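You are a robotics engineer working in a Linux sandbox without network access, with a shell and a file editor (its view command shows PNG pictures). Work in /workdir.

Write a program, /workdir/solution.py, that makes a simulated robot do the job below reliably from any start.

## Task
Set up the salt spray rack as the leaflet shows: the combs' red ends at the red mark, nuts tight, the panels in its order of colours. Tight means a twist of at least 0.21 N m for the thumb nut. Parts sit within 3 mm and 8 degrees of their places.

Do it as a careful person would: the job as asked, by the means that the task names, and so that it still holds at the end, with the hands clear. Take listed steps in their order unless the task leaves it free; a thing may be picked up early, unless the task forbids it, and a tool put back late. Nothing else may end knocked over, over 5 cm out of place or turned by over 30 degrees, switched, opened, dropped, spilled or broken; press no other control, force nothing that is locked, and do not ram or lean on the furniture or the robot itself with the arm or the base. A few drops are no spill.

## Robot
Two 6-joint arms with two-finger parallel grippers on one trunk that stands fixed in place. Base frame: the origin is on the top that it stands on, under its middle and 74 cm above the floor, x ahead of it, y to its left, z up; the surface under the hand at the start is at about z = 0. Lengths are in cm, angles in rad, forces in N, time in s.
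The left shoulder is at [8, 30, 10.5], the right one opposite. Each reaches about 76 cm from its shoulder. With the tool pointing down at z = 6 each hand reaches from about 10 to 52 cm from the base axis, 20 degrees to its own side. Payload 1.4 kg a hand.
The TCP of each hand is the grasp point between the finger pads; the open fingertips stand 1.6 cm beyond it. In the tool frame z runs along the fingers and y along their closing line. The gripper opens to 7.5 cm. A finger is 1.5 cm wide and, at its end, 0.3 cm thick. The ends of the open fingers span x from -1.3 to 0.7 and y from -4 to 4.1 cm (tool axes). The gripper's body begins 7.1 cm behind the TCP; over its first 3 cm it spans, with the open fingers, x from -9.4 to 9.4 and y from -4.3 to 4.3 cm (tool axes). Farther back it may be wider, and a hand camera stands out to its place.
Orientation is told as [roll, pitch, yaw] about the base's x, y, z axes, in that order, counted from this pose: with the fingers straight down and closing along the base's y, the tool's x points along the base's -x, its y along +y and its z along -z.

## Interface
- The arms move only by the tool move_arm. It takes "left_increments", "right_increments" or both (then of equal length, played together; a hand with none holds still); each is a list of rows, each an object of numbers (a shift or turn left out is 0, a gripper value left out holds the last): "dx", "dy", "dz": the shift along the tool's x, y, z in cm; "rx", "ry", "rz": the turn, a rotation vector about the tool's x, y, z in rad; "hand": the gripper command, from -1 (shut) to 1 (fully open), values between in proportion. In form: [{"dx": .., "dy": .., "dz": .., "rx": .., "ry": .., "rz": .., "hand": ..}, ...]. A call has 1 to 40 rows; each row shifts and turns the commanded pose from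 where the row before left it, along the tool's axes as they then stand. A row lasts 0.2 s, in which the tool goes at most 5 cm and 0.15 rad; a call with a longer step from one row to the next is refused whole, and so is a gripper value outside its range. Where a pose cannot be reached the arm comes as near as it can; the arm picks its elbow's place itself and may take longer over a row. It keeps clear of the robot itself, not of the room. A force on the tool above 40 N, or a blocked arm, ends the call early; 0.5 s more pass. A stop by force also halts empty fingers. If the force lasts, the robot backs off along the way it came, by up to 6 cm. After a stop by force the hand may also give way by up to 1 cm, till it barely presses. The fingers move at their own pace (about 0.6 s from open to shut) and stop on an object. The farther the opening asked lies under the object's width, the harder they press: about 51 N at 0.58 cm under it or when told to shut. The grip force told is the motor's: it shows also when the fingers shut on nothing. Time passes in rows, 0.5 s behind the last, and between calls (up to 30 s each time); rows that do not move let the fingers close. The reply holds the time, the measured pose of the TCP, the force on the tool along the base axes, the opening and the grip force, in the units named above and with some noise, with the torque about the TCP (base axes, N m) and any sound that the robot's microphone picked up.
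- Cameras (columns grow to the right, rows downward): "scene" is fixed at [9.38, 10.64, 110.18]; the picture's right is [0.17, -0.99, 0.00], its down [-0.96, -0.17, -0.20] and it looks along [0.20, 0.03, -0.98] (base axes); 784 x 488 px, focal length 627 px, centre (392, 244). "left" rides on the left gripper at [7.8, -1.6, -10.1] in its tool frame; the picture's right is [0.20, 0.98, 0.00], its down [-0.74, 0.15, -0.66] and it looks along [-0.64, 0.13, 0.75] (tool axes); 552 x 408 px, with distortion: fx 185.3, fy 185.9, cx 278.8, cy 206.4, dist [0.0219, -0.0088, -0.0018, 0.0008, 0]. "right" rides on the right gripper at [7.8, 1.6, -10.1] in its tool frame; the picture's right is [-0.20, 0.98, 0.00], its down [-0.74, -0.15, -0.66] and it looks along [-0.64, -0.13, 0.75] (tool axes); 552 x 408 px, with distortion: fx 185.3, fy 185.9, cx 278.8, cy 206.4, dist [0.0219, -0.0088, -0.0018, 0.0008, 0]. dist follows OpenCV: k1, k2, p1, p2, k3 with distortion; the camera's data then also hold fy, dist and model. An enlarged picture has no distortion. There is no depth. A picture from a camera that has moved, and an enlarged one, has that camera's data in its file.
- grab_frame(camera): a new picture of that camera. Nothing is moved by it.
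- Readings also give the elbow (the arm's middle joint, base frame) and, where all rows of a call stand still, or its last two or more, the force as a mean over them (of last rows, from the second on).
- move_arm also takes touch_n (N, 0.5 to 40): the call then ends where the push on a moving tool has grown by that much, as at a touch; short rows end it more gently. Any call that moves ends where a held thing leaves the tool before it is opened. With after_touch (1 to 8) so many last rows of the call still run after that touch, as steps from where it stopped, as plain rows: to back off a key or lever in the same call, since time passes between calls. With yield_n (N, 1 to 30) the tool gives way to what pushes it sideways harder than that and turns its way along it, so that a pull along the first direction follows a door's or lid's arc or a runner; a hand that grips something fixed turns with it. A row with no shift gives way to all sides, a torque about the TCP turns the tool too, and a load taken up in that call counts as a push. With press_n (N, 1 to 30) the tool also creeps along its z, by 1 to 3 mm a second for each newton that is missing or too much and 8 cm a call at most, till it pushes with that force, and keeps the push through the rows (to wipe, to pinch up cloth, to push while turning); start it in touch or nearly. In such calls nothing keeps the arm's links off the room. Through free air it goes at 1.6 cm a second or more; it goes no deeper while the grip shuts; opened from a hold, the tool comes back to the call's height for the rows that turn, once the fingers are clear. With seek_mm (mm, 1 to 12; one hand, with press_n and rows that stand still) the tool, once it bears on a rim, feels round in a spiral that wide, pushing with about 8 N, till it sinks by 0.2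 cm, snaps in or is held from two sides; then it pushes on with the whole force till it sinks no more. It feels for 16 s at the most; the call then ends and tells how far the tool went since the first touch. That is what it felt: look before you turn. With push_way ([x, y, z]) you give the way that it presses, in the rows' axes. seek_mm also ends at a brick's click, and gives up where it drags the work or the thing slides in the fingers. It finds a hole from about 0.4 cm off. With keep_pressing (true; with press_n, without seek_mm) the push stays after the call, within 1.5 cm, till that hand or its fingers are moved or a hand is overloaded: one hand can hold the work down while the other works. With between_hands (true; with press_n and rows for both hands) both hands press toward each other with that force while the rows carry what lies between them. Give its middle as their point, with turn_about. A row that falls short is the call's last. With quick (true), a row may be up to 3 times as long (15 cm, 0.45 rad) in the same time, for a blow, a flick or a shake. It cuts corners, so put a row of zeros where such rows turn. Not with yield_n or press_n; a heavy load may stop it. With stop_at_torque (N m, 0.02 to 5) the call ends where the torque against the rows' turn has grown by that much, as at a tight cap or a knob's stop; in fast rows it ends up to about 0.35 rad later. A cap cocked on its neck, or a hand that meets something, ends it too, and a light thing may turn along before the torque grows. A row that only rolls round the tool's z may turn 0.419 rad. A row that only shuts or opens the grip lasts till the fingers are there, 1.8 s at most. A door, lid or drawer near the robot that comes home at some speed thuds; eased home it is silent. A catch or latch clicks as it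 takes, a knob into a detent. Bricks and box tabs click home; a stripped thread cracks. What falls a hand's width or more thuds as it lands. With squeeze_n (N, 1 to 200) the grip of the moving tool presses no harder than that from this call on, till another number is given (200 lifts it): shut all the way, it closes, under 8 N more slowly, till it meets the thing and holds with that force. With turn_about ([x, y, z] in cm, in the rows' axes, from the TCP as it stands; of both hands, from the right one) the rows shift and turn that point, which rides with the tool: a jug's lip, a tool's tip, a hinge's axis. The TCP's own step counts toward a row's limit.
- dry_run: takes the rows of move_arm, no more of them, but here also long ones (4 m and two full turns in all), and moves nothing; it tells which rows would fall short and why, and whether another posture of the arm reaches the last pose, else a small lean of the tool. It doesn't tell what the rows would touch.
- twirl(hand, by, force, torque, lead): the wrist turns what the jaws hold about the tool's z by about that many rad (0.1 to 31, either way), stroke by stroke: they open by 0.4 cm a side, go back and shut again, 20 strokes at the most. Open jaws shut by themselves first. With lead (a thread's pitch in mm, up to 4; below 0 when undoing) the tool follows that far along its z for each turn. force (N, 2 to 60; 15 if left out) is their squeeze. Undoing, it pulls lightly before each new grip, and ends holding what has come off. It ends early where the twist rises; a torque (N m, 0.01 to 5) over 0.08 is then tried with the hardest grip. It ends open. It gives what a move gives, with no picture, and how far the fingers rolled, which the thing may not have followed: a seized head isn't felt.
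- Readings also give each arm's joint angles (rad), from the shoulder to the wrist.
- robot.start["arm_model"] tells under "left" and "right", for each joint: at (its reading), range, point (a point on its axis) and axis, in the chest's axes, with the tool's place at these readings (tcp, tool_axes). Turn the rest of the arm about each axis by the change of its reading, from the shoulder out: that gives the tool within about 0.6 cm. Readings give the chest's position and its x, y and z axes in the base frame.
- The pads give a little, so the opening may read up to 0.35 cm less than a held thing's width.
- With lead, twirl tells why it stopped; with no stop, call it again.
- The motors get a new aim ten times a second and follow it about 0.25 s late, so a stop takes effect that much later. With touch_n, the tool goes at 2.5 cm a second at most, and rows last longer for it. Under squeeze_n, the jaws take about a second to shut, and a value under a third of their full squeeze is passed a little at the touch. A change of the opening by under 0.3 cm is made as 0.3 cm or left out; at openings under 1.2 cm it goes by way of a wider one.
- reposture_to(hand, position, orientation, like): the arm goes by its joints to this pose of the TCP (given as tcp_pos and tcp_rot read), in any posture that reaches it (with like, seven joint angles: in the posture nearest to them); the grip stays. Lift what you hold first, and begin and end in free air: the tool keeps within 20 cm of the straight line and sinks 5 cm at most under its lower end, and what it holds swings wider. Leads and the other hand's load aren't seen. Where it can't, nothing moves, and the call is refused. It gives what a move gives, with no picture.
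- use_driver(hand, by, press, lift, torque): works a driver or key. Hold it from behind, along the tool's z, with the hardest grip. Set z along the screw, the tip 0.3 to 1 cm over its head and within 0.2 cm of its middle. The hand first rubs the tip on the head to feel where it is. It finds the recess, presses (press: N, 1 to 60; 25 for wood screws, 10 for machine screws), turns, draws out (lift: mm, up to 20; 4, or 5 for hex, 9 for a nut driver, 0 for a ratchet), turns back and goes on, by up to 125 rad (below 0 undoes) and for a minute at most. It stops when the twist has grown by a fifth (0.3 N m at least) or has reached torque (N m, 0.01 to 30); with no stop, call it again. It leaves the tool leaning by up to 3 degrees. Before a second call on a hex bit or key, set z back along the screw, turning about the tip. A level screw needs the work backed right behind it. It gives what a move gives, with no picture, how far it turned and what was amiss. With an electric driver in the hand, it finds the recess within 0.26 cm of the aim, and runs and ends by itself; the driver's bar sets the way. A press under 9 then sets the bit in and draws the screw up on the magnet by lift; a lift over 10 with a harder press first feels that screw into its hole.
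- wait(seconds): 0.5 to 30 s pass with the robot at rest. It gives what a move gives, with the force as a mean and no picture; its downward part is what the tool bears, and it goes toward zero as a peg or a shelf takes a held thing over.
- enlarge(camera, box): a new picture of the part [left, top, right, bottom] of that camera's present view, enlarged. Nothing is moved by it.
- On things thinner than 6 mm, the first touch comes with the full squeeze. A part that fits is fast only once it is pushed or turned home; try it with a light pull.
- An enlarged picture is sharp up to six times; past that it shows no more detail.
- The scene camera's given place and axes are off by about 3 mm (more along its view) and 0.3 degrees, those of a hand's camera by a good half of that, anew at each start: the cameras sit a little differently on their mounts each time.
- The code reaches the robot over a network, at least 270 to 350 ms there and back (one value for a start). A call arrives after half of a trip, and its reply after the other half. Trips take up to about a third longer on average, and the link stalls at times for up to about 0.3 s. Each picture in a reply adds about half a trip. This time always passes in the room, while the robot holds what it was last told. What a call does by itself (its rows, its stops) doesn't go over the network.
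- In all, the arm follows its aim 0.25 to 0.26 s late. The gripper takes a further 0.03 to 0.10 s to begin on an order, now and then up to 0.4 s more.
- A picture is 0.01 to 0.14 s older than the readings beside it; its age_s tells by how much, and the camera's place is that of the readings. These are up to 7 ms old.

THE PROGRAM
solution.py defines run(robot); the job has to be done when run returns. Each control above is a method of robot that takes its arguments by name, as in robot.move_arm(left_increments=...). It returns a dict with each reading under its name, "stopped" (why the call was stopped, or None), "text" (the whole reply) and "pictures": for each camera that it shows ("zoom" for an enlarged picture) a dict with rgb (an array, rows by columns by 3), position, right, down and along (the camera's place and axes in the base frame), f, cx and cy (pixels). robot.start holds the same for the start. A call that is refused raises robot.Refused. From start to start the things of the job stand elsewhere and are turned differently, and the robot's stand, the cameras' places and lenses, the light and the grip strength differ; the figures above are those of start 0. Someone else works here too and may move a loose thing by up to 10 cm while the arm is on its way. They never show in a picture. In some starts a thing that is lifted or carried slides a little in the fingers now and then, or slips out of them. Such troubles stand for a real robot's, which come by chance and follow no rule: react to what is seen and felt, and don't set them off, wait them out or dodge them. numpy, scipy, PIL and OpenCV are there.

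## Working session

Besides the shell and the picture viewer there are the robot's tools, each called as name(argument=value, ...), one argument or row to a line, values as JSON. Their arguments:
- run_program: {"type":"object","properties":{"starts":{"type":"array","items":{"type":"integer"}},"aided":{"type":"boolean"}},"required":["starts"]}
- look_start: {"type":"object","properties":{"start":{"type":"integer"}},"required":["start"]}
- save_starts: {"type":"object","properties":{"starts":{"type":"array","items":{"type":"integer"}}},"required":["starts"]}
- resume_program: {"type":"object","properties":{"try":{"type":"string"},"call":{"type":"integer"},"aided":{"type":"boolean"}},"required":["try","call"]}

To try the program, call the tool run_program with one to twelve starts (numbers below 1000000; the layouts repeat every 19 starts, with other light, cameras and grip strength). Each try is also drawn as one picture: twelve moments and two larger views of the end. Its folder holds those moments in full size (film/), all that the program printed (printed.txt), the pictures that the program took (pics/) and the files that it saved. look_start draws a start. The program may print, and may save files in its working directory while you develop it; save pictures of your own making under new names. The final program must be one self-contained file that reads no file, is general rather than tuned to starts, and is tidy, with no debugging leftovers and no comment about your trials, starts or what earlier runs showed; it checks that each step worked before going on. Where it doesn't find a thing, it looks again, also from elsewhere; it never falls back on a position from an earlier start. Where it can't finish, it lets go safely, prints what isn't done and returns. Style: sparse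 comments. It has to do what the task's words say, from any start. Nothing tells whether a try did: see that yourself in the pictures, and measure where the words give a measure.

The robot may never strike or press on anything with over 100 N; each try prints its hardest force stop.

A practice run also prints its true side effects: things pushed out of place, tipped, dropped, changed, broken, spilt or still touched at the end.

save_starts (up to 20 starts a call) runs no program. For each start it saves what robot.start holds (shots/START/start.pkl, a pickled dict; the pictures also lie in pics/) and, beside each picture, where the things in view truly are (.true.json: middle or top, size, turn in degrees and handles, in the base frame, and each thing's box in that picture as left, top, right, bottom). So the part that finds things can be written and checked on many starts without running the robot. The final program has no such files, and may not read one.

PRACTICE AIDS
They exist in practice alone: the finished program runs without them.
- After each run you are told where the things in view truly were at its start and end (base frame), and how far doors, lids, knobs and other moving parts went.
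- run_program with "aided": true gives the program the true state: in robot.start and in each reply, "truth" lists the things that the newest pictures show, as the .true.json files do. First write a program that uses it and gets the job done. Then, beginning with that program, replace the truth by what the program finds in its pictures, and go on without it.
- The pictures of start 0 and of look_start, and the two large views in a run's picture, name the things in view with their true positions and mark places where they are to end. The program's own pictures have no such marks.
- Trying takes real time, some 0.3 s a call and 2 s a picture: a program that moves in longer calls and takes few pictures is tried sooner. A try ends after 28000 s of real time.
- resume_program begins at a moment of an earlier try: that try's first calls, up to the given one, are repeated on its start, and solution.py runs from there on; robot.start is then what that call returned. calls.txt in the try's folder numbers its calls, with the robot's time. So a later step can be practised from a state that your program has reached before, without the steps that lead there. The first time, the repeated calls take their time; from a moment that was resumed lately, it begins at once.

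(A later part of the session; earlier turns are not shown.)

run_program(
  starts=[73,74,75,76,77,78,79,80,81,82,83,84],
)

```text
start 73: the program ran to its end; ended at 2080 s after 1323 calls; force stops 0; side effects: none; picture: runs/051_start73/film.png
truly, at the start (base frame, cm): rack base middle [20.2, -2.9, 2.5], turned 86.0 degrees; slotted comb middle [46.4, 18.8, 1.6], turned -101.0 degrees; clamp bar middle [33.2, -26.8, 0.5], turned 30.0 degrees; slotted comb middle [49.5, -30.0, 1.6], turned 87.0 degrees; clamp bar middle [41.6, -39.6, 0.5], turned 27.0 degrees; silver test panel middle [34.7, 28.3, 5.6], turned -89.0 degrees; red test panel middle [34.5, 40.3, 5.6], turned -89.0 degrees; gold test panel middle [34.8, 20.3, 5.6], turned -89.0 degrees; blue test panel middle [34.6, 36.3, 5.6], turned -89.0 degrees; black test panel middle [34.7, 24.7, 5.6], turned -89.0 degrees; green test panel middle [34.6, 32.3, 5.6], turned -89.0 degrees; fog cylinder middle [36.1, -5.5, 5.0], turned -102.0 degrees; fog funnel middle [30.6, -52.7, 3.9], turned -52.0 degrees; fog cylinder middle [34.8, -15.3, 5.0], turned -108.0 degrees; fog funnel middle [24.4, -27.8, 3.9], turned 161.0 degrees; thumb nut middle [26.8, -44.0, 0.8], turned -38.0 degrees
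truly, at the end (base frame, cm): rack base middle [20.2, -2.4, 2.5], turned 82.0 degrees; slotted comb middle [21.7, -2.5, 3.0], turned 82.0 degrees; clamp bar middle [22.0, -16.6, 2.9], turned 83.0 degrees; slotted comb middle [26.1, -3.1, 3.0], turned 82.0 degrees; clamp bar middle [25.7, 10.7, 2.9], turned 83.0 degrees; silver test panel middle [22.9, -10.9, 6.9], turned -98.0 degrees; red test panel middle [23.3, -7.4, 6.9], turned -98.0 degrees; gold test panel middle [23.7, -3.9, 6.9], turned -98.0 degrees; blue test panel middle [24.3, -0.5, 6.8], turned -98.0 degrees; black test panel middle [24.7, 3.0, 6.8], turned -98.0 degrees; green test panel middle [25.1, 6.5, 6.8], turned -98.0 degrees; fog cylinder middle [16.2, 5.7, 6.4], turned -80.0 degrees; fog funnel middle [16.2, 5.8, 11.0], turned 11.0 degrees; fog cylinder middle [14.2, -9.1, 6.4], turned -116.0 degrees; fog funnel middle [14.2, -9.1, 11.1], turned 168.0 degrees; thumb nut middle [22.1, -16.5, 4.2], turned -105.0 degrees
trying anew: the right arm was stopped: stopped in row 36 (right hand): the held thing left the tool; the commanded pose is now the measured one
trying anew: the nut does not go into its place
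trying anew: the left arm was stopped: stopped in row 31 (left hand): the held thing left the tool; the commanded pose is now the measured one
the green panel does not sit well
the silver panel does not sit well
the rack is set up

start 74: the program ran to its end; ended at 2363 s after 1505 calls; force stops 0; side effects: none; picture: runs/051_start74/film.png
truly, at the start (base frame, cm): rack base middle [25.5, 25.4, 2.5], turned -82.0 degrees; slotted comb middle [45.9, 47.4, 1.6], turned -100.0 degrees; clamp bar middle [48.3, 13.5, 0.5], turned -3.0 degrees; slotted comb middle [44.2, 5.6, 1.6], turned -92.0 degrees; clamp bar middle [7.1, -9.7, 0.5], turned 123.0 degrees; silver test panel middle [17.4, 54.0, 5.6], turned -88.0 degrees; red test panel middle [17.0, 66.0, 5.6], turned -88.0 degrees; gold test panel middle [17.7, 46.0, 5.6], turned -88.0 degrees; blue test panel middle [17.1, 62.0, 5.6], turned -88.0 degrees; black test panel middle [17.6, 50.3, 5.6], turned -88.0 degrees; green test panel middle [17.3, 58.0, 5.6], turned -88.0 degrees; fog cylinder middle [35.4, 0.6, 5.0], turned 0.0 degrees; fog funnel middle [27.2, 0.0, 3.9], turned 68.0 degrees; fog cylinder middle [46.1, -23.8, 5.0], turned -55.0 degrees; fog funnel middle [27.4, -19.0, 3.9], turned 102.0 degrees; thumb nut middle [16.1, -1.1, 0.8], turned -160.0 degrees
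truly, at the end (base frame, cm): rack base middle [25.5, 25.5, 2.5], turned -83.0 degrees; slotted comb middle [19.7, 24.8, 3.0], turned -82.0 degrees; clamp bar middle [20.0, 38.7, 2.9], turned -83.0 degrees; slotted comb middle [24.0, 25.3, 3.0], turned -83.0 degrees; clamp bar middle [23.6, 11.3, 2.9], turned -83.0 degrees; silver test panel middle [20.9, 33.1, 6.8], turned -83.0 degrees; red test panel middle [21.3, 29.6, 6.8], turned -83.0 degrees; gold test panel middle [21.8, 26.1, 6.8], turned -83.0 degrees; blue test panel middle [22.2, 22.7, 6.8], turned -83.0 degrees; black test panel middle [22.6, 19.2, 6.8], turned -83.0 degrees; green test panel middle [22.9, 15.7, 6.8], turned -83.0 degrees; fog cylinder middle [29.6, 33.6, 6.4], turned 82.0 degrees; fog funnel middle [29.6, 33.6, 11.0], turned 18.0 degrees; fog cylinder middle [31.5, 18.7, 6.4], turned -6.0 degrees; fog funnel middle [31.4, 18.7, 11.1], turned -117.0 degrees; thumb nut middle [20.1, 38.7, 4.2], turned 174.0 degrees
trying anew: the nut does not go into its place
trying anew: the nut does not go into its place
trying anew: the left arm was stopped: stopped in row 9 (left hand): the held thing left the tool; the commanded pose is now the measured one
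the black panel has left the hand
trying anew: the cylinder does not go into its place
the rack is set up

start 75: the program ran to its end; ended at 1655 s after 1059 calls; force stops 0; side effects: none; picture: runs/051_start75/film.png
truly, at the start (base frame, cm): rack base middle [30.5, 26.6, 2.5], turned -87.0 degrees; slotted comb middle [43.7, 47.2, 1.6], turned 91.0 degrees; clamp bar middle [3.7, 11.1, 0.5], turned -161.0 degrees; slotted comb middle [48.9, 9.7, 1.6], turned -96.0 degrees; clamp bar middle [18.2, 17.3, 0.5], turned 4.0 degrees; silver test panel middle [18.1, 57.7, 5.6], turned -60.0 degrees; red test panel middle [12.0, 68.0, 5.6], turned -60.0 degrees; gold test panel middle [22.2, 50.8, 5.6], turned -60.0 degrees; blue test panel middle [14.0, 64.6, 5.6], turned -60.0 degrees; black test panel middle [20.0, 54.5, 5.6], turned -60.0 degrees; green test panel middle [16.1, 61.1, 5.6], turned -60.0 degrees; fog cylinder middle [16.2, 37.9, 5.0], turned 4.0 degrees; fog funnel middle [9.9, 13.4, 3.9], turned 128.0 degrees; fog cylinder middle [31.0, -0.2, 5.0], turned 4.0 degrees; fog funnel middle [17.3, -19.4, 3.9], turned 87.0 degrees; thumb nut middle [23.2, 0.4, 0.8], turned -62.0 degrees
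truly, at the end (base frame, cm): rack base middle [30.4, 26.6, 2.5], turned -88.0 degrees; slotted comb middle [29.0, 26.5, 3.0], turned -88.0 degrees; clamp bar middle [27.4, 12.7, 2.9], turned -88.0 degrees; slotted comb middle [24.5, 26.3, 3.0], turned -88.0 degrees; clamp bar middle [26.2, 40.3, 2.9], turned 92.0 degrees; silver test panel middle [26.4, 34.5, 6.8], turned -88.0 degrees; red test panel middle [26.5, 31.0, 6.8], turned -88.0 degrees; gold test panel middle [26.6, 27.5, 6.8], turned -88.0 degrees; blue test panel middle [26.9, 24.0, 6.8], turned -88.0 degrees; black test panel middle [27.0, 20.5, 6.8], turned -88.0 degrees; green test panel middle [27.1, 17.0, 6.8], turned -88.0 degrees; fog cylinder middle [35.8, 19.3, 6.4], turned -100.0 degrees; fog funnel middle [35.2, 34.3, 11.0], turned -167.0 degrees; fog cylinder middle [35.2, 34.3, 6.4], turned 79.0 degrees; fog funnel middle [35.8, 19.3, 11.0], turned 77.0 degrees; thumb nut middle [26.1, 40.2, 4.2], turned -1.0 degrees
trying anew: the fingers do not get round the comb
trying anew: the fingers do not get round the comb
trying anew: the fingers do not get round the comb
the rack is set up

start 76: the program ran to its end; ended at 2109 s after 1342 calls; force stops 0; side effects: none; picture: runs/051_start76/film.png
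truly, at the start (base frame, cm): rack base middle [27.7, 18.2, 2.5], turned -94.0 degrees; slotted comb middle [46.6, 37.8, 1.6], turned -103.0 degrees; clamp bar middle [34.9, -20.7, 0.5], turned 171.0 degrees; slotted comb middle [43.9, -2.0, 1.6], turned -90.0 degrees; clamp bar middle [6.5, -9.2, 0.5], turned 108.0 degrees; silver test panel middle [21.2, 47.1, 5.6], turned -61.0 degrees; red test panel middle [15.3, 57.6, 5.6], turned -61.0 degrees; gold test panel middle [25.1, 40.2, 5.6], turned -61.0 degrees; blue test panel middle [17.3, 54.1, 5.6], turned -61.0 degrees; black test panel middle [23.0, 43.9, 5.6], turned -61.0 degrees; green test panel middle [19.2, 50.6, 5.6], turned -61.0 degrees; fog cylinder middle [16.8, -8.6, 5.0], turned 79.0 degrees; fog funnel middle [37.3, -7.1, 4.7], turned 45.0 degrees; fog cylinder middle [25.6, -15.8, 5.0], turned 75.0 degrees; fog funnel middle [31.6, -30.7, 3.9], turned -169.0 degrees; thumb nut middle [23.7, -4.1, 0.8], turned -50.0 degrees
truly, at the end (base frame, cm): rack base middle [27.8, 18.2, 2.5], turned -94.0 degrees; slotted comb middle [26.2, 18.3, 3.0], turned -94.0 degrees; clamp bar middle [23.0, 4.7, 2.9], turned 86.0 degrees; slotted comb middle [21.9, 18.7, 3.0], turned -94.0 degrees; clamp bar middle [25.0, 32.2, 2.9], turned -94.0 degrees; silver test panel middle [24.7, 26.6, 6.8], turned -94.0 degrees; red test panel middle [24.3, 23.1, 6.8], turned -94.0 degrees; gold test panel middle [24.2, 19.6, 6.8], turned -94.0 degrees; blue test panel middle [23.8, 16.1, 6.8], turned -94.0 degrees; black test panel middle [23.7, 12.6, 6.8], turned -94.0 degrees; green test panel middle [23.3, 9.2, 6.8], turned -94.0 degrees; fog cylinder middle [33.4, 25.3, 6.4], turned 162.0 degrees; fog funnel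 middle [33.4, 25.3, 11.1], turned -34.0 degrees; fog cylinder middle [32.3, 10.3, 6.4], turned 146.0 degrees; fog funnel middle [32.3, 10.3, 11.1], turned 6.0 degrees; thumb nut middle [25.1, 32.2, 4.2], turned -72.0 degrees
trying anew: the bar is not where it was
trying anew: the fingers do not get round the nut
trying anew: the fingers do not get round the nut
the green panel does not sit well
the red panel does not sit well
the rack is set up

start 77: the program ran to its end; ended at 2155 s after 1349 calls; force stops 0; side effects: none; picture: runs/051_start77/film.png
truly, at the start (base frame, cm): rack base middle [31.1, 11.8, 2.5], turned -89.0 degrees; slotted comb middle [44.5, 28.6, 1.6], turned -81.0 degrees; clamp bar middle [15.1, -38.8, 0.5], turned 55.0 degrees; slotted comb middle [49.4, -9.3, 1.6], turned -90.0 degrees; clamp bar middle [19.4, -23.6, 0.5], turned 121.0 degrees; silver test panel middle [30.8, 40.1, 5.6], turned -106.0 degrees; red test panel middle [34.1, 51.6, 5.6], turned -106.0 degrees; gold test panel middle [28.6, 32.4, 5.6], turned -106.0 degrees; blue test panel middle [33.0, 47.8, 5.6], turned -106.0 degrees; black test panel middle [29.8, 36.5, 5.6], turned -106.0 degrees; green test panel middle [31.9, 43.9, 5.6], turned -106.0 degrees; fog cylinder middle [39.8, -14.8, 5.0], turned -120.0 degrees; fog funnel middle [21.0, -12.4, 3.9], turned -113.0 degrees; fog cylinder middle [44.2, -22.8, 5.0], turned -71.0 degrees; fog funnel middle [32.1, -21.6, 3.9], turned 85.0 degrees; thumb nut middle [26.3, -33.8, 0.8], turned -25.0 degrees
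truly, at the end (base frame, cm): rack base middle [32.4, 11.1, 2.5], turned -88.0 degrees; slotted comb middle [30.9, 11.1, 3.0], turned -89.0 degrees; clamp bar middle [28.2, 24.8, 2.9], turned 91.0 degrees; slotted comb middle [26.5, 11.0, 3.0], turned -88.0 degrees; clamp bar middle [29.0, -2.9, 2.9], turned 92.0 degrees; silver test panel middle [28.3, 19.2, 6.8], turned -88.0 degrees; red test panel middle [28.4, 15.7, 6.8], turned -88.0 degrees; gold test panel middle [28.6, 12.2, 6.8], turned -88.0 degrees; blue test panel middle [28.7, 8.7, 6.8], turned -88.0 degrees; black test panel middle [28.8, 5.2, 6.8], turned -88.0 degrees; green test panel middle [28.9, 1.7, 6.8], turned -88.0 degrees; fog cylinder middle [37.3, 18.8, 6.4], turned -103.0 degrees; fog funnel middle [37.4, 18.7, 11.0], turned -109.0 degrees; fog cylinder middle [37.7, 3.7, 6.4], turned -56.0 degrees; fog funnel middle [37.7, 3.8, 11.0], turned -116.0 degrees; thumb nut middle [28.3, 24.8, 4.2], turned 43.0 degrees
trying anew: the fingers do not get round the nut
the rack is set up

start 78: the program ran to its end; ended at 1797 s after 1074 calls; force stops 0; side effects: none; picture: runs/051_start78/film.png
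truly, at the start (base frame, cm): rack base middle [33.5, 31.0, 2.5], turned -89.0 degrees; slotted comb middle [48.4, 43.5, 1.6], turned -90.0 degrees; clamp bar middle [31.3, 8.1, 0.5], turned 1.0 degrees; slotted comb middle [51.7, 20.5, 1.6], turned -89.0 degrees; clamp bar middle [44.5, 6.3, 0.5], turned -53.0 degrees; silver test panel middle [19.7, 59.1, 5.6], turned -65.0 degrees; red test panel middle [14.7, 70.0, 5.6], turned -65.0 degrees; gold test panel middle [23.1, 51.8, 5.6], turned -65.0 degrees; blue test panel middle [16.4, 66.4, 5.6], turned -65.0 degrees; black test panel middle [21.3, 55.8, 5.6], turned -65.0 degrees; green test panel middle [18.1, 62.7, 5.6], turned -65.0 degrees; fog cylinder middle [18.7, 23.7, 5.0], turned 48.0 degrees; fog funnel middle [22.9, 3.2, 3.9], turned 136.0 degrees; fog cylinder middle [22.2, -15.2, 5.0], turned 80.0 degrees; fog funnel middle [39.6, -4.3, 2.0], turned 135.0 degrees; thumb nut middle [1.4, 13.2, 0.8], turned 77.0 degrees
truly, at the end (base frame, cm): rack base middle [33.5, 31.0, 2.5], turned -89.0 degrees; slotted comb middle [32.0, 31.0, 3.0], turned -89.0 degrees; clamp bar middle [29.6, 44.8, 2.9], turned 90.0 degrees; slotted comb middle [27.7, 30.9, 3.0], turned -89.0 degrees; clamp bar middle [29.9, 17.1, 2.9], turned -90.0 degrees; silver test panel middle [29.6, 39.0, 6.8], turned -89.0 degrees; red test panel middle [29.7, 35.5, 6.8], turned -89.0 degrees; gold test panel middle [29.7, 32.0, 6.8], turned -89.0 degrees; blue test panel middle [29.8, 28.5, 6.8], turned -89.0 degrees; black test panel middle [29.8, 25.0, 6.8], turned -89.0 degrees; green test panel middle [29.9, 21.5, 6.8], turned -89.0 degrees; fog cylinder middle [38.5, 38.6, 6.4], turned 63.0 degrees; fog funnel middle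 [38.7, 23.6, 11.0], turned -55.0 degrees; fog cylinder middle [38.7, 23.6, 6.4], turned 95.0 degrees; fog funnel middle [38.5, 38.6, 11.0], turned -27.0 degrees; thumb nut middle [29.6, 44.7, 4.2], turned 116.0 degrees
trying anew: the nut is not tight on its bar
the green panel does not sit well
the black panel does not sit well
the rack is set up

start 79: the program ran to its end; ended at 2006 s after 1242 calls; force stops 0; side effects: none; picture: runs/051_start79/film.png
truly, at the start (base frame, cm): rack base middle [25.4, 9.4, 2.5], turned -96.0 degrees; slotted comb middle [41.9, 30.3, 1.6], turned -95.0 degrees; clamp bar middle [20.9, -12.8, 0.5], turned -50.0 degrees; slotted comb middle [47.2, -6.1, 1.6], turned -93.0 degrees; clamp bar middle [7.8, -17.2, 0.5], turned -115.0 degrees; silver test panel middle [21.1, 42.8, 5.6], turned -107.0 degrees; red test panel middle [24.6, 54.3, 5.6], turned -107.0 degrees; gold test panel middle [18.7, 35.2, 5.6], turned -107.0 degrees; blue test panel middle [23.4, 50.5, 5.6], turned -107.0 degrees; black test panel middle [20.0, 39.3, 5.6], turned -107.0 degrees; green test panel middle [22.2, 46.7, 5.6], turned -107.0 degrees; fog cylinder middle [55.1, -20.7, 5.0], turned 89.0 degrees; fog cylinder middle [36.3, -21.1, 5.0], turned -58.0 degrees; fog funnel middle [42.2, -39.1, 3.9], turned -168.0 degrees; thumb nut middle [15.8, -24.7, 0.8], turned 171.0 degrees; thumb nut middle [23.7, -23.8, 0.8], turned -118.0 degrees
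truly, at the end (base frame, cm): rack base middle [25.5, 9.3, 2.5], turned -95.0 degrees; slotted comb middle [24.0, 9.4, 3.0], turned -95.0 degrees; clamp bar middle [23.1, 23.4, 2.9], turned -95.0 degrees; slotted comb middle [19.6, 9.8, 3.0], turned -96.0 degrees; clamp bar middle [20.6, -4.2, 2.9], turned -92.0 degrees; silver test panel middle [22.5, 17.7, 6.8], turned -95.0 degrees; red test panel middle [22.2, 14.2, 6.8], turned -95.0 degrees; gold test panel middle [22.1, 10.7, 6.8], turned -95.0 degrees; blue test panel middle [21.6, 7.3, 6.8], turned -95.0 degrees; black test panel middle [21.5, 3.7, 6.8], turned -95.0 degrees; green test panel middle [21.0, 0.3, 6.8], turned -95.0 degrees; fog cylinder middle [29.8, 1.3, 6.4], turned 129.0 degrees; fog funnel middle [29.8, 1.3, 11.1], turned -31.0 degrees; fog cylinder middle [31.2, 16.3, 6.4], turned 114.0 degrees; fog funnel middle [31.2, 16.3, 11.0], turned -126.0 degrees; thumb nut middle [20.5, -4.1, 4.2], turned 107.0 degrees
trying anew: the nut is not where it was
trying anew: the right arm was stopped: stopped in row 28 (right hand): the arm was blocked; the commanded pose is now the measured one
the black panel does not sit well
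trying anew: the black panel is not where it was
the rack is set up

start 80: the program ran to its end; ended at 1939 s after 1180 calls; force stops 0; side effects: none; picture: runs/051_start80/film.png
truly, at the start (base frame, cm): rack base middle [31.1, 21.8, 2.5], turned -89.0 degrees; slotted comb middle [45.7, 44.0, 1.6], turned -79.0 degrees; clamp bar middle [27.8, -31.6, 0.5], turned 45.0 degrees; slotted comb middle [43.5, 7.3, 1.6], turned -89.0 degrees; clamp bar middle [34.7, -7.8, 0.5], turned 92.0 degrees; silver test panel middle [27.9, 53.1, 5.6], turned -70.0 degrees; red test panel middle [23.8, 64.4, 5.6], turned -70.0 degrees; gold test panel middle [30.7, 45.6, 5.6], turned -70.0 degrees; blue test panel middle [25.2, 60.6, 5.6], turned -70.0 degrees; black test panel middle [29.2, 49.6, 5.6], turned -70.0 degrees; green test panel middle [26.6, 56.8, 5.6], turned -70.0 degrees; fog cylinder middle [33.9, -0.2, 5.0], turned 18.0 degrees; fog funnel middle [21.9, -0.8, 3.9], turned -82.0 degrees; fog cylinder middle [54.3, -4.4, 5.0], turned 124.0 degrees; fog funnel middle [43.5, -19.7, 3.9], turned -154.0 degrees; thumb nut middle [13.8, -1.6, 0.8], turned 7.0 degrees
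truly, at the end (base frame, cm): rack base middle [31.0, 21.8, 2.5], turned -89.0 degrees; slotted comb middle [25.1, 21.8, 3.0], turned -89.0 degrees; clamp bar middle [27.7, 8.0, 2.9], turned 91.0 degrees; slotted comb middle [29.5, 21.8, 3.0], turned -89.0 degrees; clamp bar middle [27.0, 35.6, 2.9], turned 91.0 degrees; silver test panel middle [27.3, 29.9, 6.8], turned -89.0 degrees; red test panel middle [27.3, 26.4, 6.8], turned -89.0 degrees; gold test panel middle [27.3, 22.9, 6.8], turned -89.0 degrees; blue test panel middle [27.4, 19.4, 6.8], turned -89.0 degrees; black test panel middle [27.5, 15.9, 6.8], turned -89.0 degrees; green test panel middle [27.5, 12.4, 6.8], turned -89.0 degrees; fog cylinder middle [36.0, 29.4, 6.4], turned 55.0 degrees; fog funnel middle [36.0, 29.5, 11.1], turned -81.0 degrees; fog cylinder middle [36.3, 14.5, 6.4], turned 154.0 degrees; fog funnel middle [36.3, 14.5, 11.0], turned -122.0 degrees; thumb nut middle [27.1, 35.6, 4.2], turned 98.0 degrees
trying anew: the left arm was stopped: stopped in row 7 (left hand): the held thing left the tool; the commanded pose is now the measured one
the comb has left the hand
the rack is set up

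start 81: the program ran to its end; ended at 1768 s after 1077 calls; force stops 0; side effects: none; picture: runs/051_start81/film.png
truly, at the start (base frame, cm): rack base middle [33.4, 31.8, 2.5], turned -89.0 degrees; slotted comb middle [44.5, 47.5, 1.6], turned -90.0 degrees; clamp bar middle [56.0, 6.3, 0.5], turned -149.0 degrees; slotted comb middle [44.5, 12.5, 1.6], turned -90.0 degrees; clamp bar middle [15.6, 7.6, 0.5], turned -100.0 degrees; silver test panel middle [31.8, 63.2, 5.6], turned -96.0 degrees; red test panel middle [33.0, 75.2, 5.6], turned -96.0 degrees; gold test panel middle [31.0, 55.3, 5.6], turned -96.0 degrees; blue test panel middle [32.6, 71.2, 5.6], turned -96.0 degrees; black test panel middle [31.4, 59.6, 5.6], turned -96.0 degrees; green test panel middle [32.2, 67.2, 5.6], turned -96.0 degrees; fog cylinder middle [55.7, -8.0, 5.0], turned 90.0 degrees; fog cylinder middle [20.7, -9.7, 5.0], turned 162.0 degrees; fog funnel middle [26.4, -21.4, 3.9], turned -77.0 degrees; thumb nut middle [11.2, -1.1, 0.8], turned 84.0 degrees; leaflet middle [57.1, 34.6, 13.3], turned -88.0 degrees
truly, at the end (base frame, cm): rack base middle [33.3, 31.9, 2.5], turned -90.0 degrees; slotted comb middle [27.4, 31.8, 3.0], turned -90.0 degrees; clamp bar middle [29.7, 18.1, 2.9], turned -90.0 degrees; slotted comb middle [31.7, 31.8, 3.0], turned -90.0 degrees; clamp bar middle [29.4, 45.7, 2.9], turned -90.0 degrees; silver test panel middle [29.5, 39.9, 6.8], turned -90.0 degrees; red test panel middle [29.7, 36.4, 6.8], turned -90.0 degrees; gold test panel middle [29.7, 32.9, 6.8], turned -90.0 degrees; blue test panel middle [29.7, 29.4, 6.8], turned -90.0 degrees; black test panel middle [29.6, 25.9, 6.8], turned -90.0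 degrees; green test panel middle [29.7, 22.4, 6.8], turned -90.0 degrees; fog cylinder middle [38.5, 24.5, 6.4], turned 149.0 degrees; fog funnel middle [38.3, 39.4, 11.1], turned 176.0 degrees; fog cylinder middle [38.3, 39.4, 6.4], turned -47.0 degrees; fog funnel middle [38.5, 24.5, 11.0], turned -31.0 degrees; thumb nut middle [29.6, 18.1, 4.2], turned 12.0 degrees
the black panel does not sit well
the gold panel does not sit well
the red panel does not sit well
the rack is set up

start 82: the program ran to its end; ended at 1947 s after 1175 calls; force stops 0; side effects: none; picture: runs/051_start82/film.png
truly, at the start (base frame, cm): rack base middle [31.2, 22.8, 2.5], turned -87.0 degrees; slotted comb middle [45.8, 47.2, 1.6], turned -91.0 degrees; clamp bar middle [30.1, -1.2, 0.5], turned 163.0 degrees; slotted comb middle [45.4, 15.3, 1.6], turned -91.0 degrees; clamp bar middle [38.4, -1.5, 0.5], turned 76.0 degrees; silver test panel middle [26.0, 52.8, 5.6], turned -53.0 degrees; red test panel middle [18.7, 62.3, 5.6], turned -53.0 degrees; gold test panel middle [30.9, 46.4, 5.6], turned -53.0 degrees; blue test panel middle [21.2, 59.1, 5.6], turned -53.0 degrees; black test panel middle [28.3, 49.9, 5.6], turned -53.0 degrees; green test panel middle [23.6, 56.0, 5.6], turned -53.0 degrees; fog cylinder middle [15.4, 16.3, 5.0], turned 50.0 degrees; fog funnel middle [15.4, -11.2, 3.9], turned 86.0 degrees; fog cylinder middle [27.5, -26.2, 5.0], turned -126.0 degrees; fog funnel middle [32.0, -11.8, 3.9], turned -96.0 degrees; thumb nut middle [24.6, -8.8, 0.8], turned 171.0 degrees
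truly, at the end (base frame, cm): rack base middle [31.1, 22.8, 2.5], turned -88.0 degrees; slotted comb middle [25.2, 22.6, 3.0], turned -87.0 degrees; clamp bar middle [28.0, 8.9, 2.9], turned -87.0 degrees; slotted comb middle [29.5, 22.8, 3.0], turned -88.0 degrees; clamp bar middle [26.8, 36.4, 2.9], turned 92.0 degrees; silver test panel middle [27.0, 30.8, 6.8], turned -88.0 degrees; red test panel middle [27.1, 27.3, 6.8], turned -88.0 degrees; gold test panel middle [27.3, 23.8, 6.8], turned -88.0 degrees; blue test panel middle [27.4, 20.3, 6.8], turned -88.0 degrees; black test panel middle [27.6, 16.8, 6.8], turned -88.0 degrees; green test panel middle [27.7, 13.3, 6.8], turned -88.0 degrees; fog cylinder middle [35.9, 30.6, 6.4], turned 65.0 degrees; fog funnel middle [35.9, 30.5, 11.0], turned 161.0 degrees; fog cylinder middle [36.6, 15.5, 6.4], turned -67.0 degrees; fog funnel middle [36.6, 15.5, 11.1], turned -78.0 degrees; thumb nut middle [26.8, 36.4, 4.2], turned -105.0 degrees
trying anew: the cylinder does not go into its place
the rack is set up

start 83: the program ran to its end; ended at 2420 s after 1507 calls; force stops 0; side effects: none; picture: runs/051_start83/film.png
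truly, at the start (base frame, cm): rack base middle [22.1, -24.6, 2.5], turned -92.0 degrees; slotted comb middle [42.4, 6.2, 1.6], turned -109.0 degrees; clamp bar middle [44.8, -66.7, 0.5], turned -70.0 degrees; slotted comb middle [46.5, -32.7, 1.6], turned -91.0 degrees; clamp bar middle [11.1, -60.9, 0.5], turned -67.0 degrees; silver test panel middle [28.3, 5.5, 5.6], turned -79.0 degrees; red test panel middle [26.1, 17.3, 5.6], turned -79.0 degrees; gold test panel middle [29.7, -2.3, 5.6], turned -79.0 degrees; blue test panel middle [26.8, 13.4, 5.6], turned -79.0 degrees; black test panel middle [28.9, 1.9, 5.6], turned -79.0 degrees; green test panel middle [27.5, 9.5, 5.6], turned -79.0 degrees; fog cylinder middle [34.5, -47.8, 5.0], turned -109.0 degrees; fog funnel middle [39.3, -35.4, 3.9], turned -97.0 degrees; fog cylinder middle [31.2, -74.1, 5.0], turned -176.0 degrees; fog funnel middle [41.0, -71.7, 1.6], turned -55.0 degrees; thumb nut middle [6.8, -48.8, 0.8], turned 27.0 degrees
truly, at the end (base frame, cm): rack base middle [22.0, -24.5, 2.5], turned -92.0 degrees; slotted comb middle [16.1, -24.4, 3.0], turned -92.0 degrees; clamp bar middle [17.7, -38.1, 2.9], turned -92.0 degrees; slotted comb middle [20.5, -24.5, 3.0], turned -92.0 degrees; clamp bar middle [18.8, -10.6, 2.9], turned 89.0 degrees; silver test panel middle [18.6, -16.3, 6.8], turned -92.0 degrees; red test panel middle [18.5, -19.8, 6.8], turned -92.0 degrees; gold test panel middle [18.5, -23.3, 6.8], turned -92.0 degrees; blue test panel middle [18.3, -26.8, 6.8], turned -92.0 degrees; black test panel middle [18.1, -30.3, 6.8], turned -92.0 degrees; green test panel middle [18.0, -33.8, 6.8], turned -92.0 degrees; fog cylinder middle [27.3, -17.2, 6.4], turned -22.0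 degrees; fog funnel middle [27.4, -17.2, 11.1], turned -4.0 degrees; fog cylinder middle [26.9, -32.3, 6.4], turned -118.0 degrees; fog funnel middle [26.9, -32.3, 11.0], turned 32.0 degrees; thumb nut middle [18.8, -10.6, 4.2], turned 76.0 degrees
trying anew: the right arm was stopped: stopped in row 1 (right hand): the held thing left the tool; the commanded pose is now the measured one
the blue panel has left the hand
the blue panel does not sit well
the red panel does not sit well
the gold panel does not sit well
the rack is set up

start 84: the program ran to its end; ended at 2795 s after 1721 calls; force stops 0; side effects: none; picture: runs/051_start84/film.png
truly, at the start (base frame, cm): rack base middle [25.6, -20.7, 2.5], turned -106.0 degrees; slotted comb middle [43.3, 3.2, 1.6], turned -95.0 degrees; clamp bar middle [28.7, -69.7, 0.5], turned 97.0 degrees; slotted comb middle [46.8, -41.5, 1.6], turned -99.0 degrees; clamp bar middle [21.6, -49.3, 0.5], turned -178.0 degrees; silver test panel middle [21.3, 8.4, 5.6], turned -125.0 degrees; red test panel middle [28.3, 18.1, 5.6], turned -125.0 degrees; gold test panel middle [16.7, 1.8, 5.6], turned -125.0 degrees; blue test panel middle [26.0, 14.9, 5.6], turned -125.0 degrees; black test panel middle [19.2, 5.4, 5.6], turned -125.0 degrees; green test panel middle [23.6, 11.6, 5.6], turned -125.0 degrees; fog cylinder middle [4.9, -57.4, 5.0], turned 11.0 degrees; fog funnel middle [34.9, -51.7, 3.9], turned 23.0 degrees; fog cylinder middle [14.9, -59.3, 5.0], turned 24.0 degrees; fog funnel middle [41.3, -65.2, 3.9], turned 92.0 degrees; thumb nut middle [33.7, -43.8, 0.8], turned -72.0 degrees
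truly, at the end (base frame, cm): rack base middle [25.6, -20.6, 2.5], turned -105.0 degrees; slotted comb middle [19.9, -19.0, 3.0], turned -106.0 degrees; clamp bar middle [18.3, -32.8, 2.9], turned -105.0 degrees; slotted comb middle [24.1, -20.2, 3.0], turned -105.0 degrees; clamp bar middle [25.7, -6.3, 2.9], turned -106.0 degrees; silver test panel middle [24.3, -11.8, 6.8], turned -106.0 degrees; red test panel middle [23.3, -15.2, 6.8], turned -106.0 degrees; gold test panel middle [22.3, -18.5, 6.8], turned 74.0 degrees; blue test panel middle [21.5, -21.9, 6.8], turned 74.0 degrees; black test panel middle [20.6, -25.3, 6.8], turned 74.0 degrees; green test panel middle [19.6, -28.7, 6.8], turned -106.0 degrees; fog cylinder middle [28.5, -29.1, 6.4], turned 108.0 degrees; fog funnel middle [28.5, -29.1, 11.0], turned 168.0 degrees; fog cylinder middle [32.4, -14.7, 6.4], turned -114.0 degrees; fog funnel middle [32.4, -14.7, 11.0], turned -174.0 degrees; thumb nut middle [18.3, -32.9, 4.2], turned 127.0 degrees
trying anew: no clear way for the left arm
trying anew: no way to bring the nut to its place
trying anew: no clear way for the left arm
the black panel does not sit well
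the red panel does not sit well
the blue panel does not sit well
the blue panel does not sit well
trying anew: the funnel does not go into its place
the rack is set up
```

```bash
cd /workdir/dev; cat > tr4.py <<'E'
import numpy as np
np.set_printoptions(precision=2,suppress=True,linewidth=200)
# base, bars, combs, panels, cylinders, funnels, nut
T={
73:([20.2,-2.4],[22.0,-16.6,25.7,10.7],[21.7,-2.5,26.1,-3.1],[22.9,-10.9,23.3,-7.4,23.7,-3.9,24.3,-0.5,24.7,3.0,25.1,6.5],[16.2,5.7,14.2,-9.1],[16.2,5.8,14.2,-9.1],[22.1,-16.5]),
74:([25.5,25.5],[20.0,38.7,23.6,11.3],[19.7,24.8,24.0,25.3],[20.9,33.1,21.3,29.6,21.8,26.1,22.2,22.7,22.6,19.2,22.9,15.7],[29.6,33.6,31.5,18.7],[29.6,33.6,31.4,18.7],[20.1,38.7]),
75:([30.4,26.6],[27.4,12.7,26.2,40.3],[29.0,26.5,24.5,26.3],[26.4,34.5,26.5,31.0,26.6,27.5,26.9,24.0,27.0,20.5,27.1,17.0],[35.8,19.3,35.2,34.3],[35.8,19.3,35.2,34.3],[26.1,40.2]),
76:([27.8,18.2],[23.0,4.7,25.0,32.2],[26.2,18.3,21.9,18.7],[24.7,26.6,24.3,23.1,24.2,19.6,23.8,16.1,23.7,12.6,23.3,9.2],[33.4,25.3,32.3,10.3],[33.4,25.3,32.3,10.3],[25.1,32.2]),
77:([32.4,11.1],[28.2,24.8,29.0,-2.9],[30.9,11.1,26.5,11.0],[28.3,19.2,28.4,15.7,28.6,12.2,28.7,8.7,28.8,5.2,28.9,1.7],[37.3,18.8,37.7,3.7],[37.4,18.7,37.7,3.8],[28.3,24.8]),
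78:([33.5,31.0],[29.6,44.8,29.9,17.1],[32.0,31.0,27.7,30.9],[29.6,39.0,29.7,35.5,29.7,32.0,29.8,28.5,29.8,25.0,29.9,21.5],[38.5,38.6,38.7,23.6],[38.5,38.6,38.7,23.6],[29.6,44.7]),
79:([25.5,9.3],[23.1,23.4,20.6,-4.2],[24.0,9.4,19.6,9.8],[22.5,17.7,22.2,14.2,22.1,10.7,21.6,7.3,21.5,3.7,21.0,0.3],[29.8,1.3,31.2,16.3],[29.8,1.3,31.2,16.3],[20.5,-4.1]),
80:([31.0,21.8],[27.7,8.0,27.0,35.6],[25.1,21.8,29.5,21.8],[27.3,29.9,27.3,26.4,27.3,22.9,27.4,19.4,27.5,15.9,27.5,12.4],[36.0,29.4,36.3,14.5],[36.0,29.5,36.3,14.5],[27.1,35.6]),
81:([33.3,31.9],[29.7,18.1,29.4,45.7],[27.4,31.8,31.7,31.8],[29.5,39.9,29.7,36.4,29.7,32.9,29.7,29.4,29.6,25.9,29.7,22.4],[38.5,24.5,38.3,39.4],[38.5,24.5,38.3,39.4],[29.6,18.1]),
82:([31.1,22.8],[28.0,8.9,26.8,36.4],[25.2,22.6,29.5,22.8],[27.0,30.8,27.1,27.3,27.3,23.8,27.4,20.3,27.6,16.8,27.7,13.3],[35.9,30.6,36.6,15.5],[35.9,30.5,36.6,15.5],[26.8,36.4]),
83:([22.0,-24.5],[17.7,-38.1,18.8,-10.6],[16.1,-24.4,20.5,-24.5],[18.6,-16.3,18.5,-19.8,18.5,-23.3,18.3,-26.8,18.1,-30.3,18.0,-33.8],[27.3,-17.2,26.9,-32.3],[27.4,-17.2,26.9,-32.3],[18.8,-10.6]),
84:([25.6,-20.6],[18.3,-32.8,25.7,-6.3],[19.9,-19.0,24.1,-20.2],[24.3,-11.8,23.3,-15.2,22.3,-18.5,21.5,-21.9,20.6,-25.3,19.6,-28.7],[28.5,-29.1,32.4,-14.7],[28.5,-29.1,32.4,-14.7],[18.3,-32.9])}
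def report(s,t):
    o,b,c,p,cy,f,n=[np.reshape(v,(-1,2)) for v in t]; o=o[0]
    ex=p[-1]-p[0]; ex=(b[1]-b[0])*np.sign((b[1]-b[0])@ex); e2=(cy[1]-cy[0]); ex=ex+0.3*e2*np.sign(e2@ex); ex/=np.linalg.norm(ex); ey=np.array([-ex[1],ex[0]])
    L=lambda X:np.c_[(X-o)@ex,(X-o)@ey]
    def off(X,nom): X=L(X); nom=np.array(nom,float); return np.array([min((x-m for m in nom),key=np.linalg.norm) for x in X])
    P=L(p)-np.c_[-10+3.5*np.arange(6)+5*np.sin(np.radians(20)),np.full(6,-3.7)]
    N=lambda D:np.linalg.norm(D,axis=1).max().round(2)
    print(s,'comb',N(off(c,[(0,-1.5),(0,-5.9)])),'bar',N(off(b,[(13.8,-3.7),(-13.8,-3.7)])),'nut',N(off(n,[(13.8,-3.7),(-13.8,-3.7)])),'cyl',N(off(cy,[(7.5,5.1),(-7.5,5.1)])),'fun',N(off(f,[(7.5,5.1),(-7.5,5.1)])),'panel along',P[:,0].round(2),'side',P[:,1].round(2),'max',N(P))
    return P
if __name__=='__main__':
    P=np.array([report(s,t) for s,t in T.items()]); print(P.mean((0,1)),P.std((0,1)))
E
python tr4.py; ls ../runs/051_start73 ../runs/051_start73/film; python - <<'E'
import cv2,glob
print(cv2.imread('/workdir/runs/051_start73/film.png').shape)
for f in sorted(glob.glob('/workdir/runs/051_start73/film/*'))[-3:]: print(f,cv2.imread(f).shape)
E
```

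```text
73 comb 0.11 bar 0.08 nut 0.11 cyl 0.08 fun 0.1 panel along [0.23 0.25 0.27 0.22 0.25 0.27] side [-0.12 -0.04  0.03 -0.11 -0.03  0.04] max 0.28
74 comb 0.08 bar 0.04 nut 0.06 cyl 0.04 fun 0.13 panel along [0.16 0.18 0.21 0.14 0.16 0.17] side [ 0.12  0.07  0.11  0.06  0.01 -0.15] max 0.24
75 comb 0.1 bar 0.11 nut 0.03 cyl 0.03 fun 0.03 panel along [0.23 0.23 0.23 0.24 0.24 0.24] side [ 0.04 -0.01 -0.06  0.09  0.04 -0.01] max 0.25
76 comb 0.1 bar 0.12 nut 0.03 cyl 0.06 fun 0.06 panel along [0.14 0.16 0.16 0.17 0.17 0.09] side [-0.   -0.15  0.01 -0.14  0.02 -0.13] max 0.22
77 comb 0.07 bar 0.14 nut 0.01 cyl 0.06 fun 0.12 panel along [0.08 0.08 0.08 0.08 0.08 0.09] side [-0.17 -0.17 -0.07 -0.07 -0.07 -0.07] max 0.18
78 comb 0.11 bar 0.08 nut 0.07 cyl 0.05 fun 0.05 panel along [0.25 0.25 0.25 0.25 0.25 0.25] side [-0.11 -0.05 -0.09 -0.03 -0.07 -0.01] max 0.27
79 comb 0.04 bar 0.1 nut 0.07 cyl 0.12 fun 0.12 panel along [0.2  0.21 0.2  0.13 0.23 0.16] side [-0.05 -0.03  0.19 -0.    0.22  0.03] max 0.32
80 comb 0.15 bar 0.11 nut 0.17 cyl 0.09 fun 0.12 panel along [0.1 0.1 0.1 0.1 0.1 0.1] side [ 0.2   0.11  0.03  0.04  0.06 -0.03] max 0.22
81 comb 0.13 bar 0.07 nut 0.16 cyl 0.06 fun 0.06 panel along [0.25 0.25 0.25 0.25 0.25 0.25] side [-0.01  0.15  0.11  0.07 -0.07 -0.01] max 0.29
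82 comb 0.12 bar 0.05 nut 0.02 cyl 0.09 fun 0.08 panel along [0.12 0.12 0.12 0.12 0.13 0.13] side [-0.04 -0.1  -0.05 -0.11 -0.06 -0.11] max 0.17
83 comb 0.12 bar 0.09 nut 0.04 cyl 0.14 fun 0.14 panel along [0.23 0.23 0.22 0.23 0.23 0.24] side [-0.01  0.02  0.16  0.09  0.02  0.06] max 0.27
84 comb 0.05 bar 0.11 nut 0.04 cyl 0.13 fun 0.13 panel along [0.16 0.2  0.15 0.14 0.16 0.2 ] side [ 0.09  0.04 -0.04  0.1   0.14  0.09] max 0.22
[0.18 0.  ] [0.06 0.09]
../runs/051_start73:
calls.txt
film
film.png
pics
printed.txt
solution.py

../runs/051_start73/film:
00_0s.png
01_43s.png
02_95s.png
03_195s.png
04_303s.png
05_480s.png
06_672s.png
07_827s.png
08_1019s.png
09_1400s.png
10_1723s.png
11_2080s.png
(1000, 1280, 3)
/workdir/runs/051_start73/film/09_1400s.png (400, 640, 3)
/workdir/runs/051_start73/film/10_1723s.png (400, 640, 3)
/workdir/runs/051_start73/film/11_2080s.png (400, 640, 3)
```

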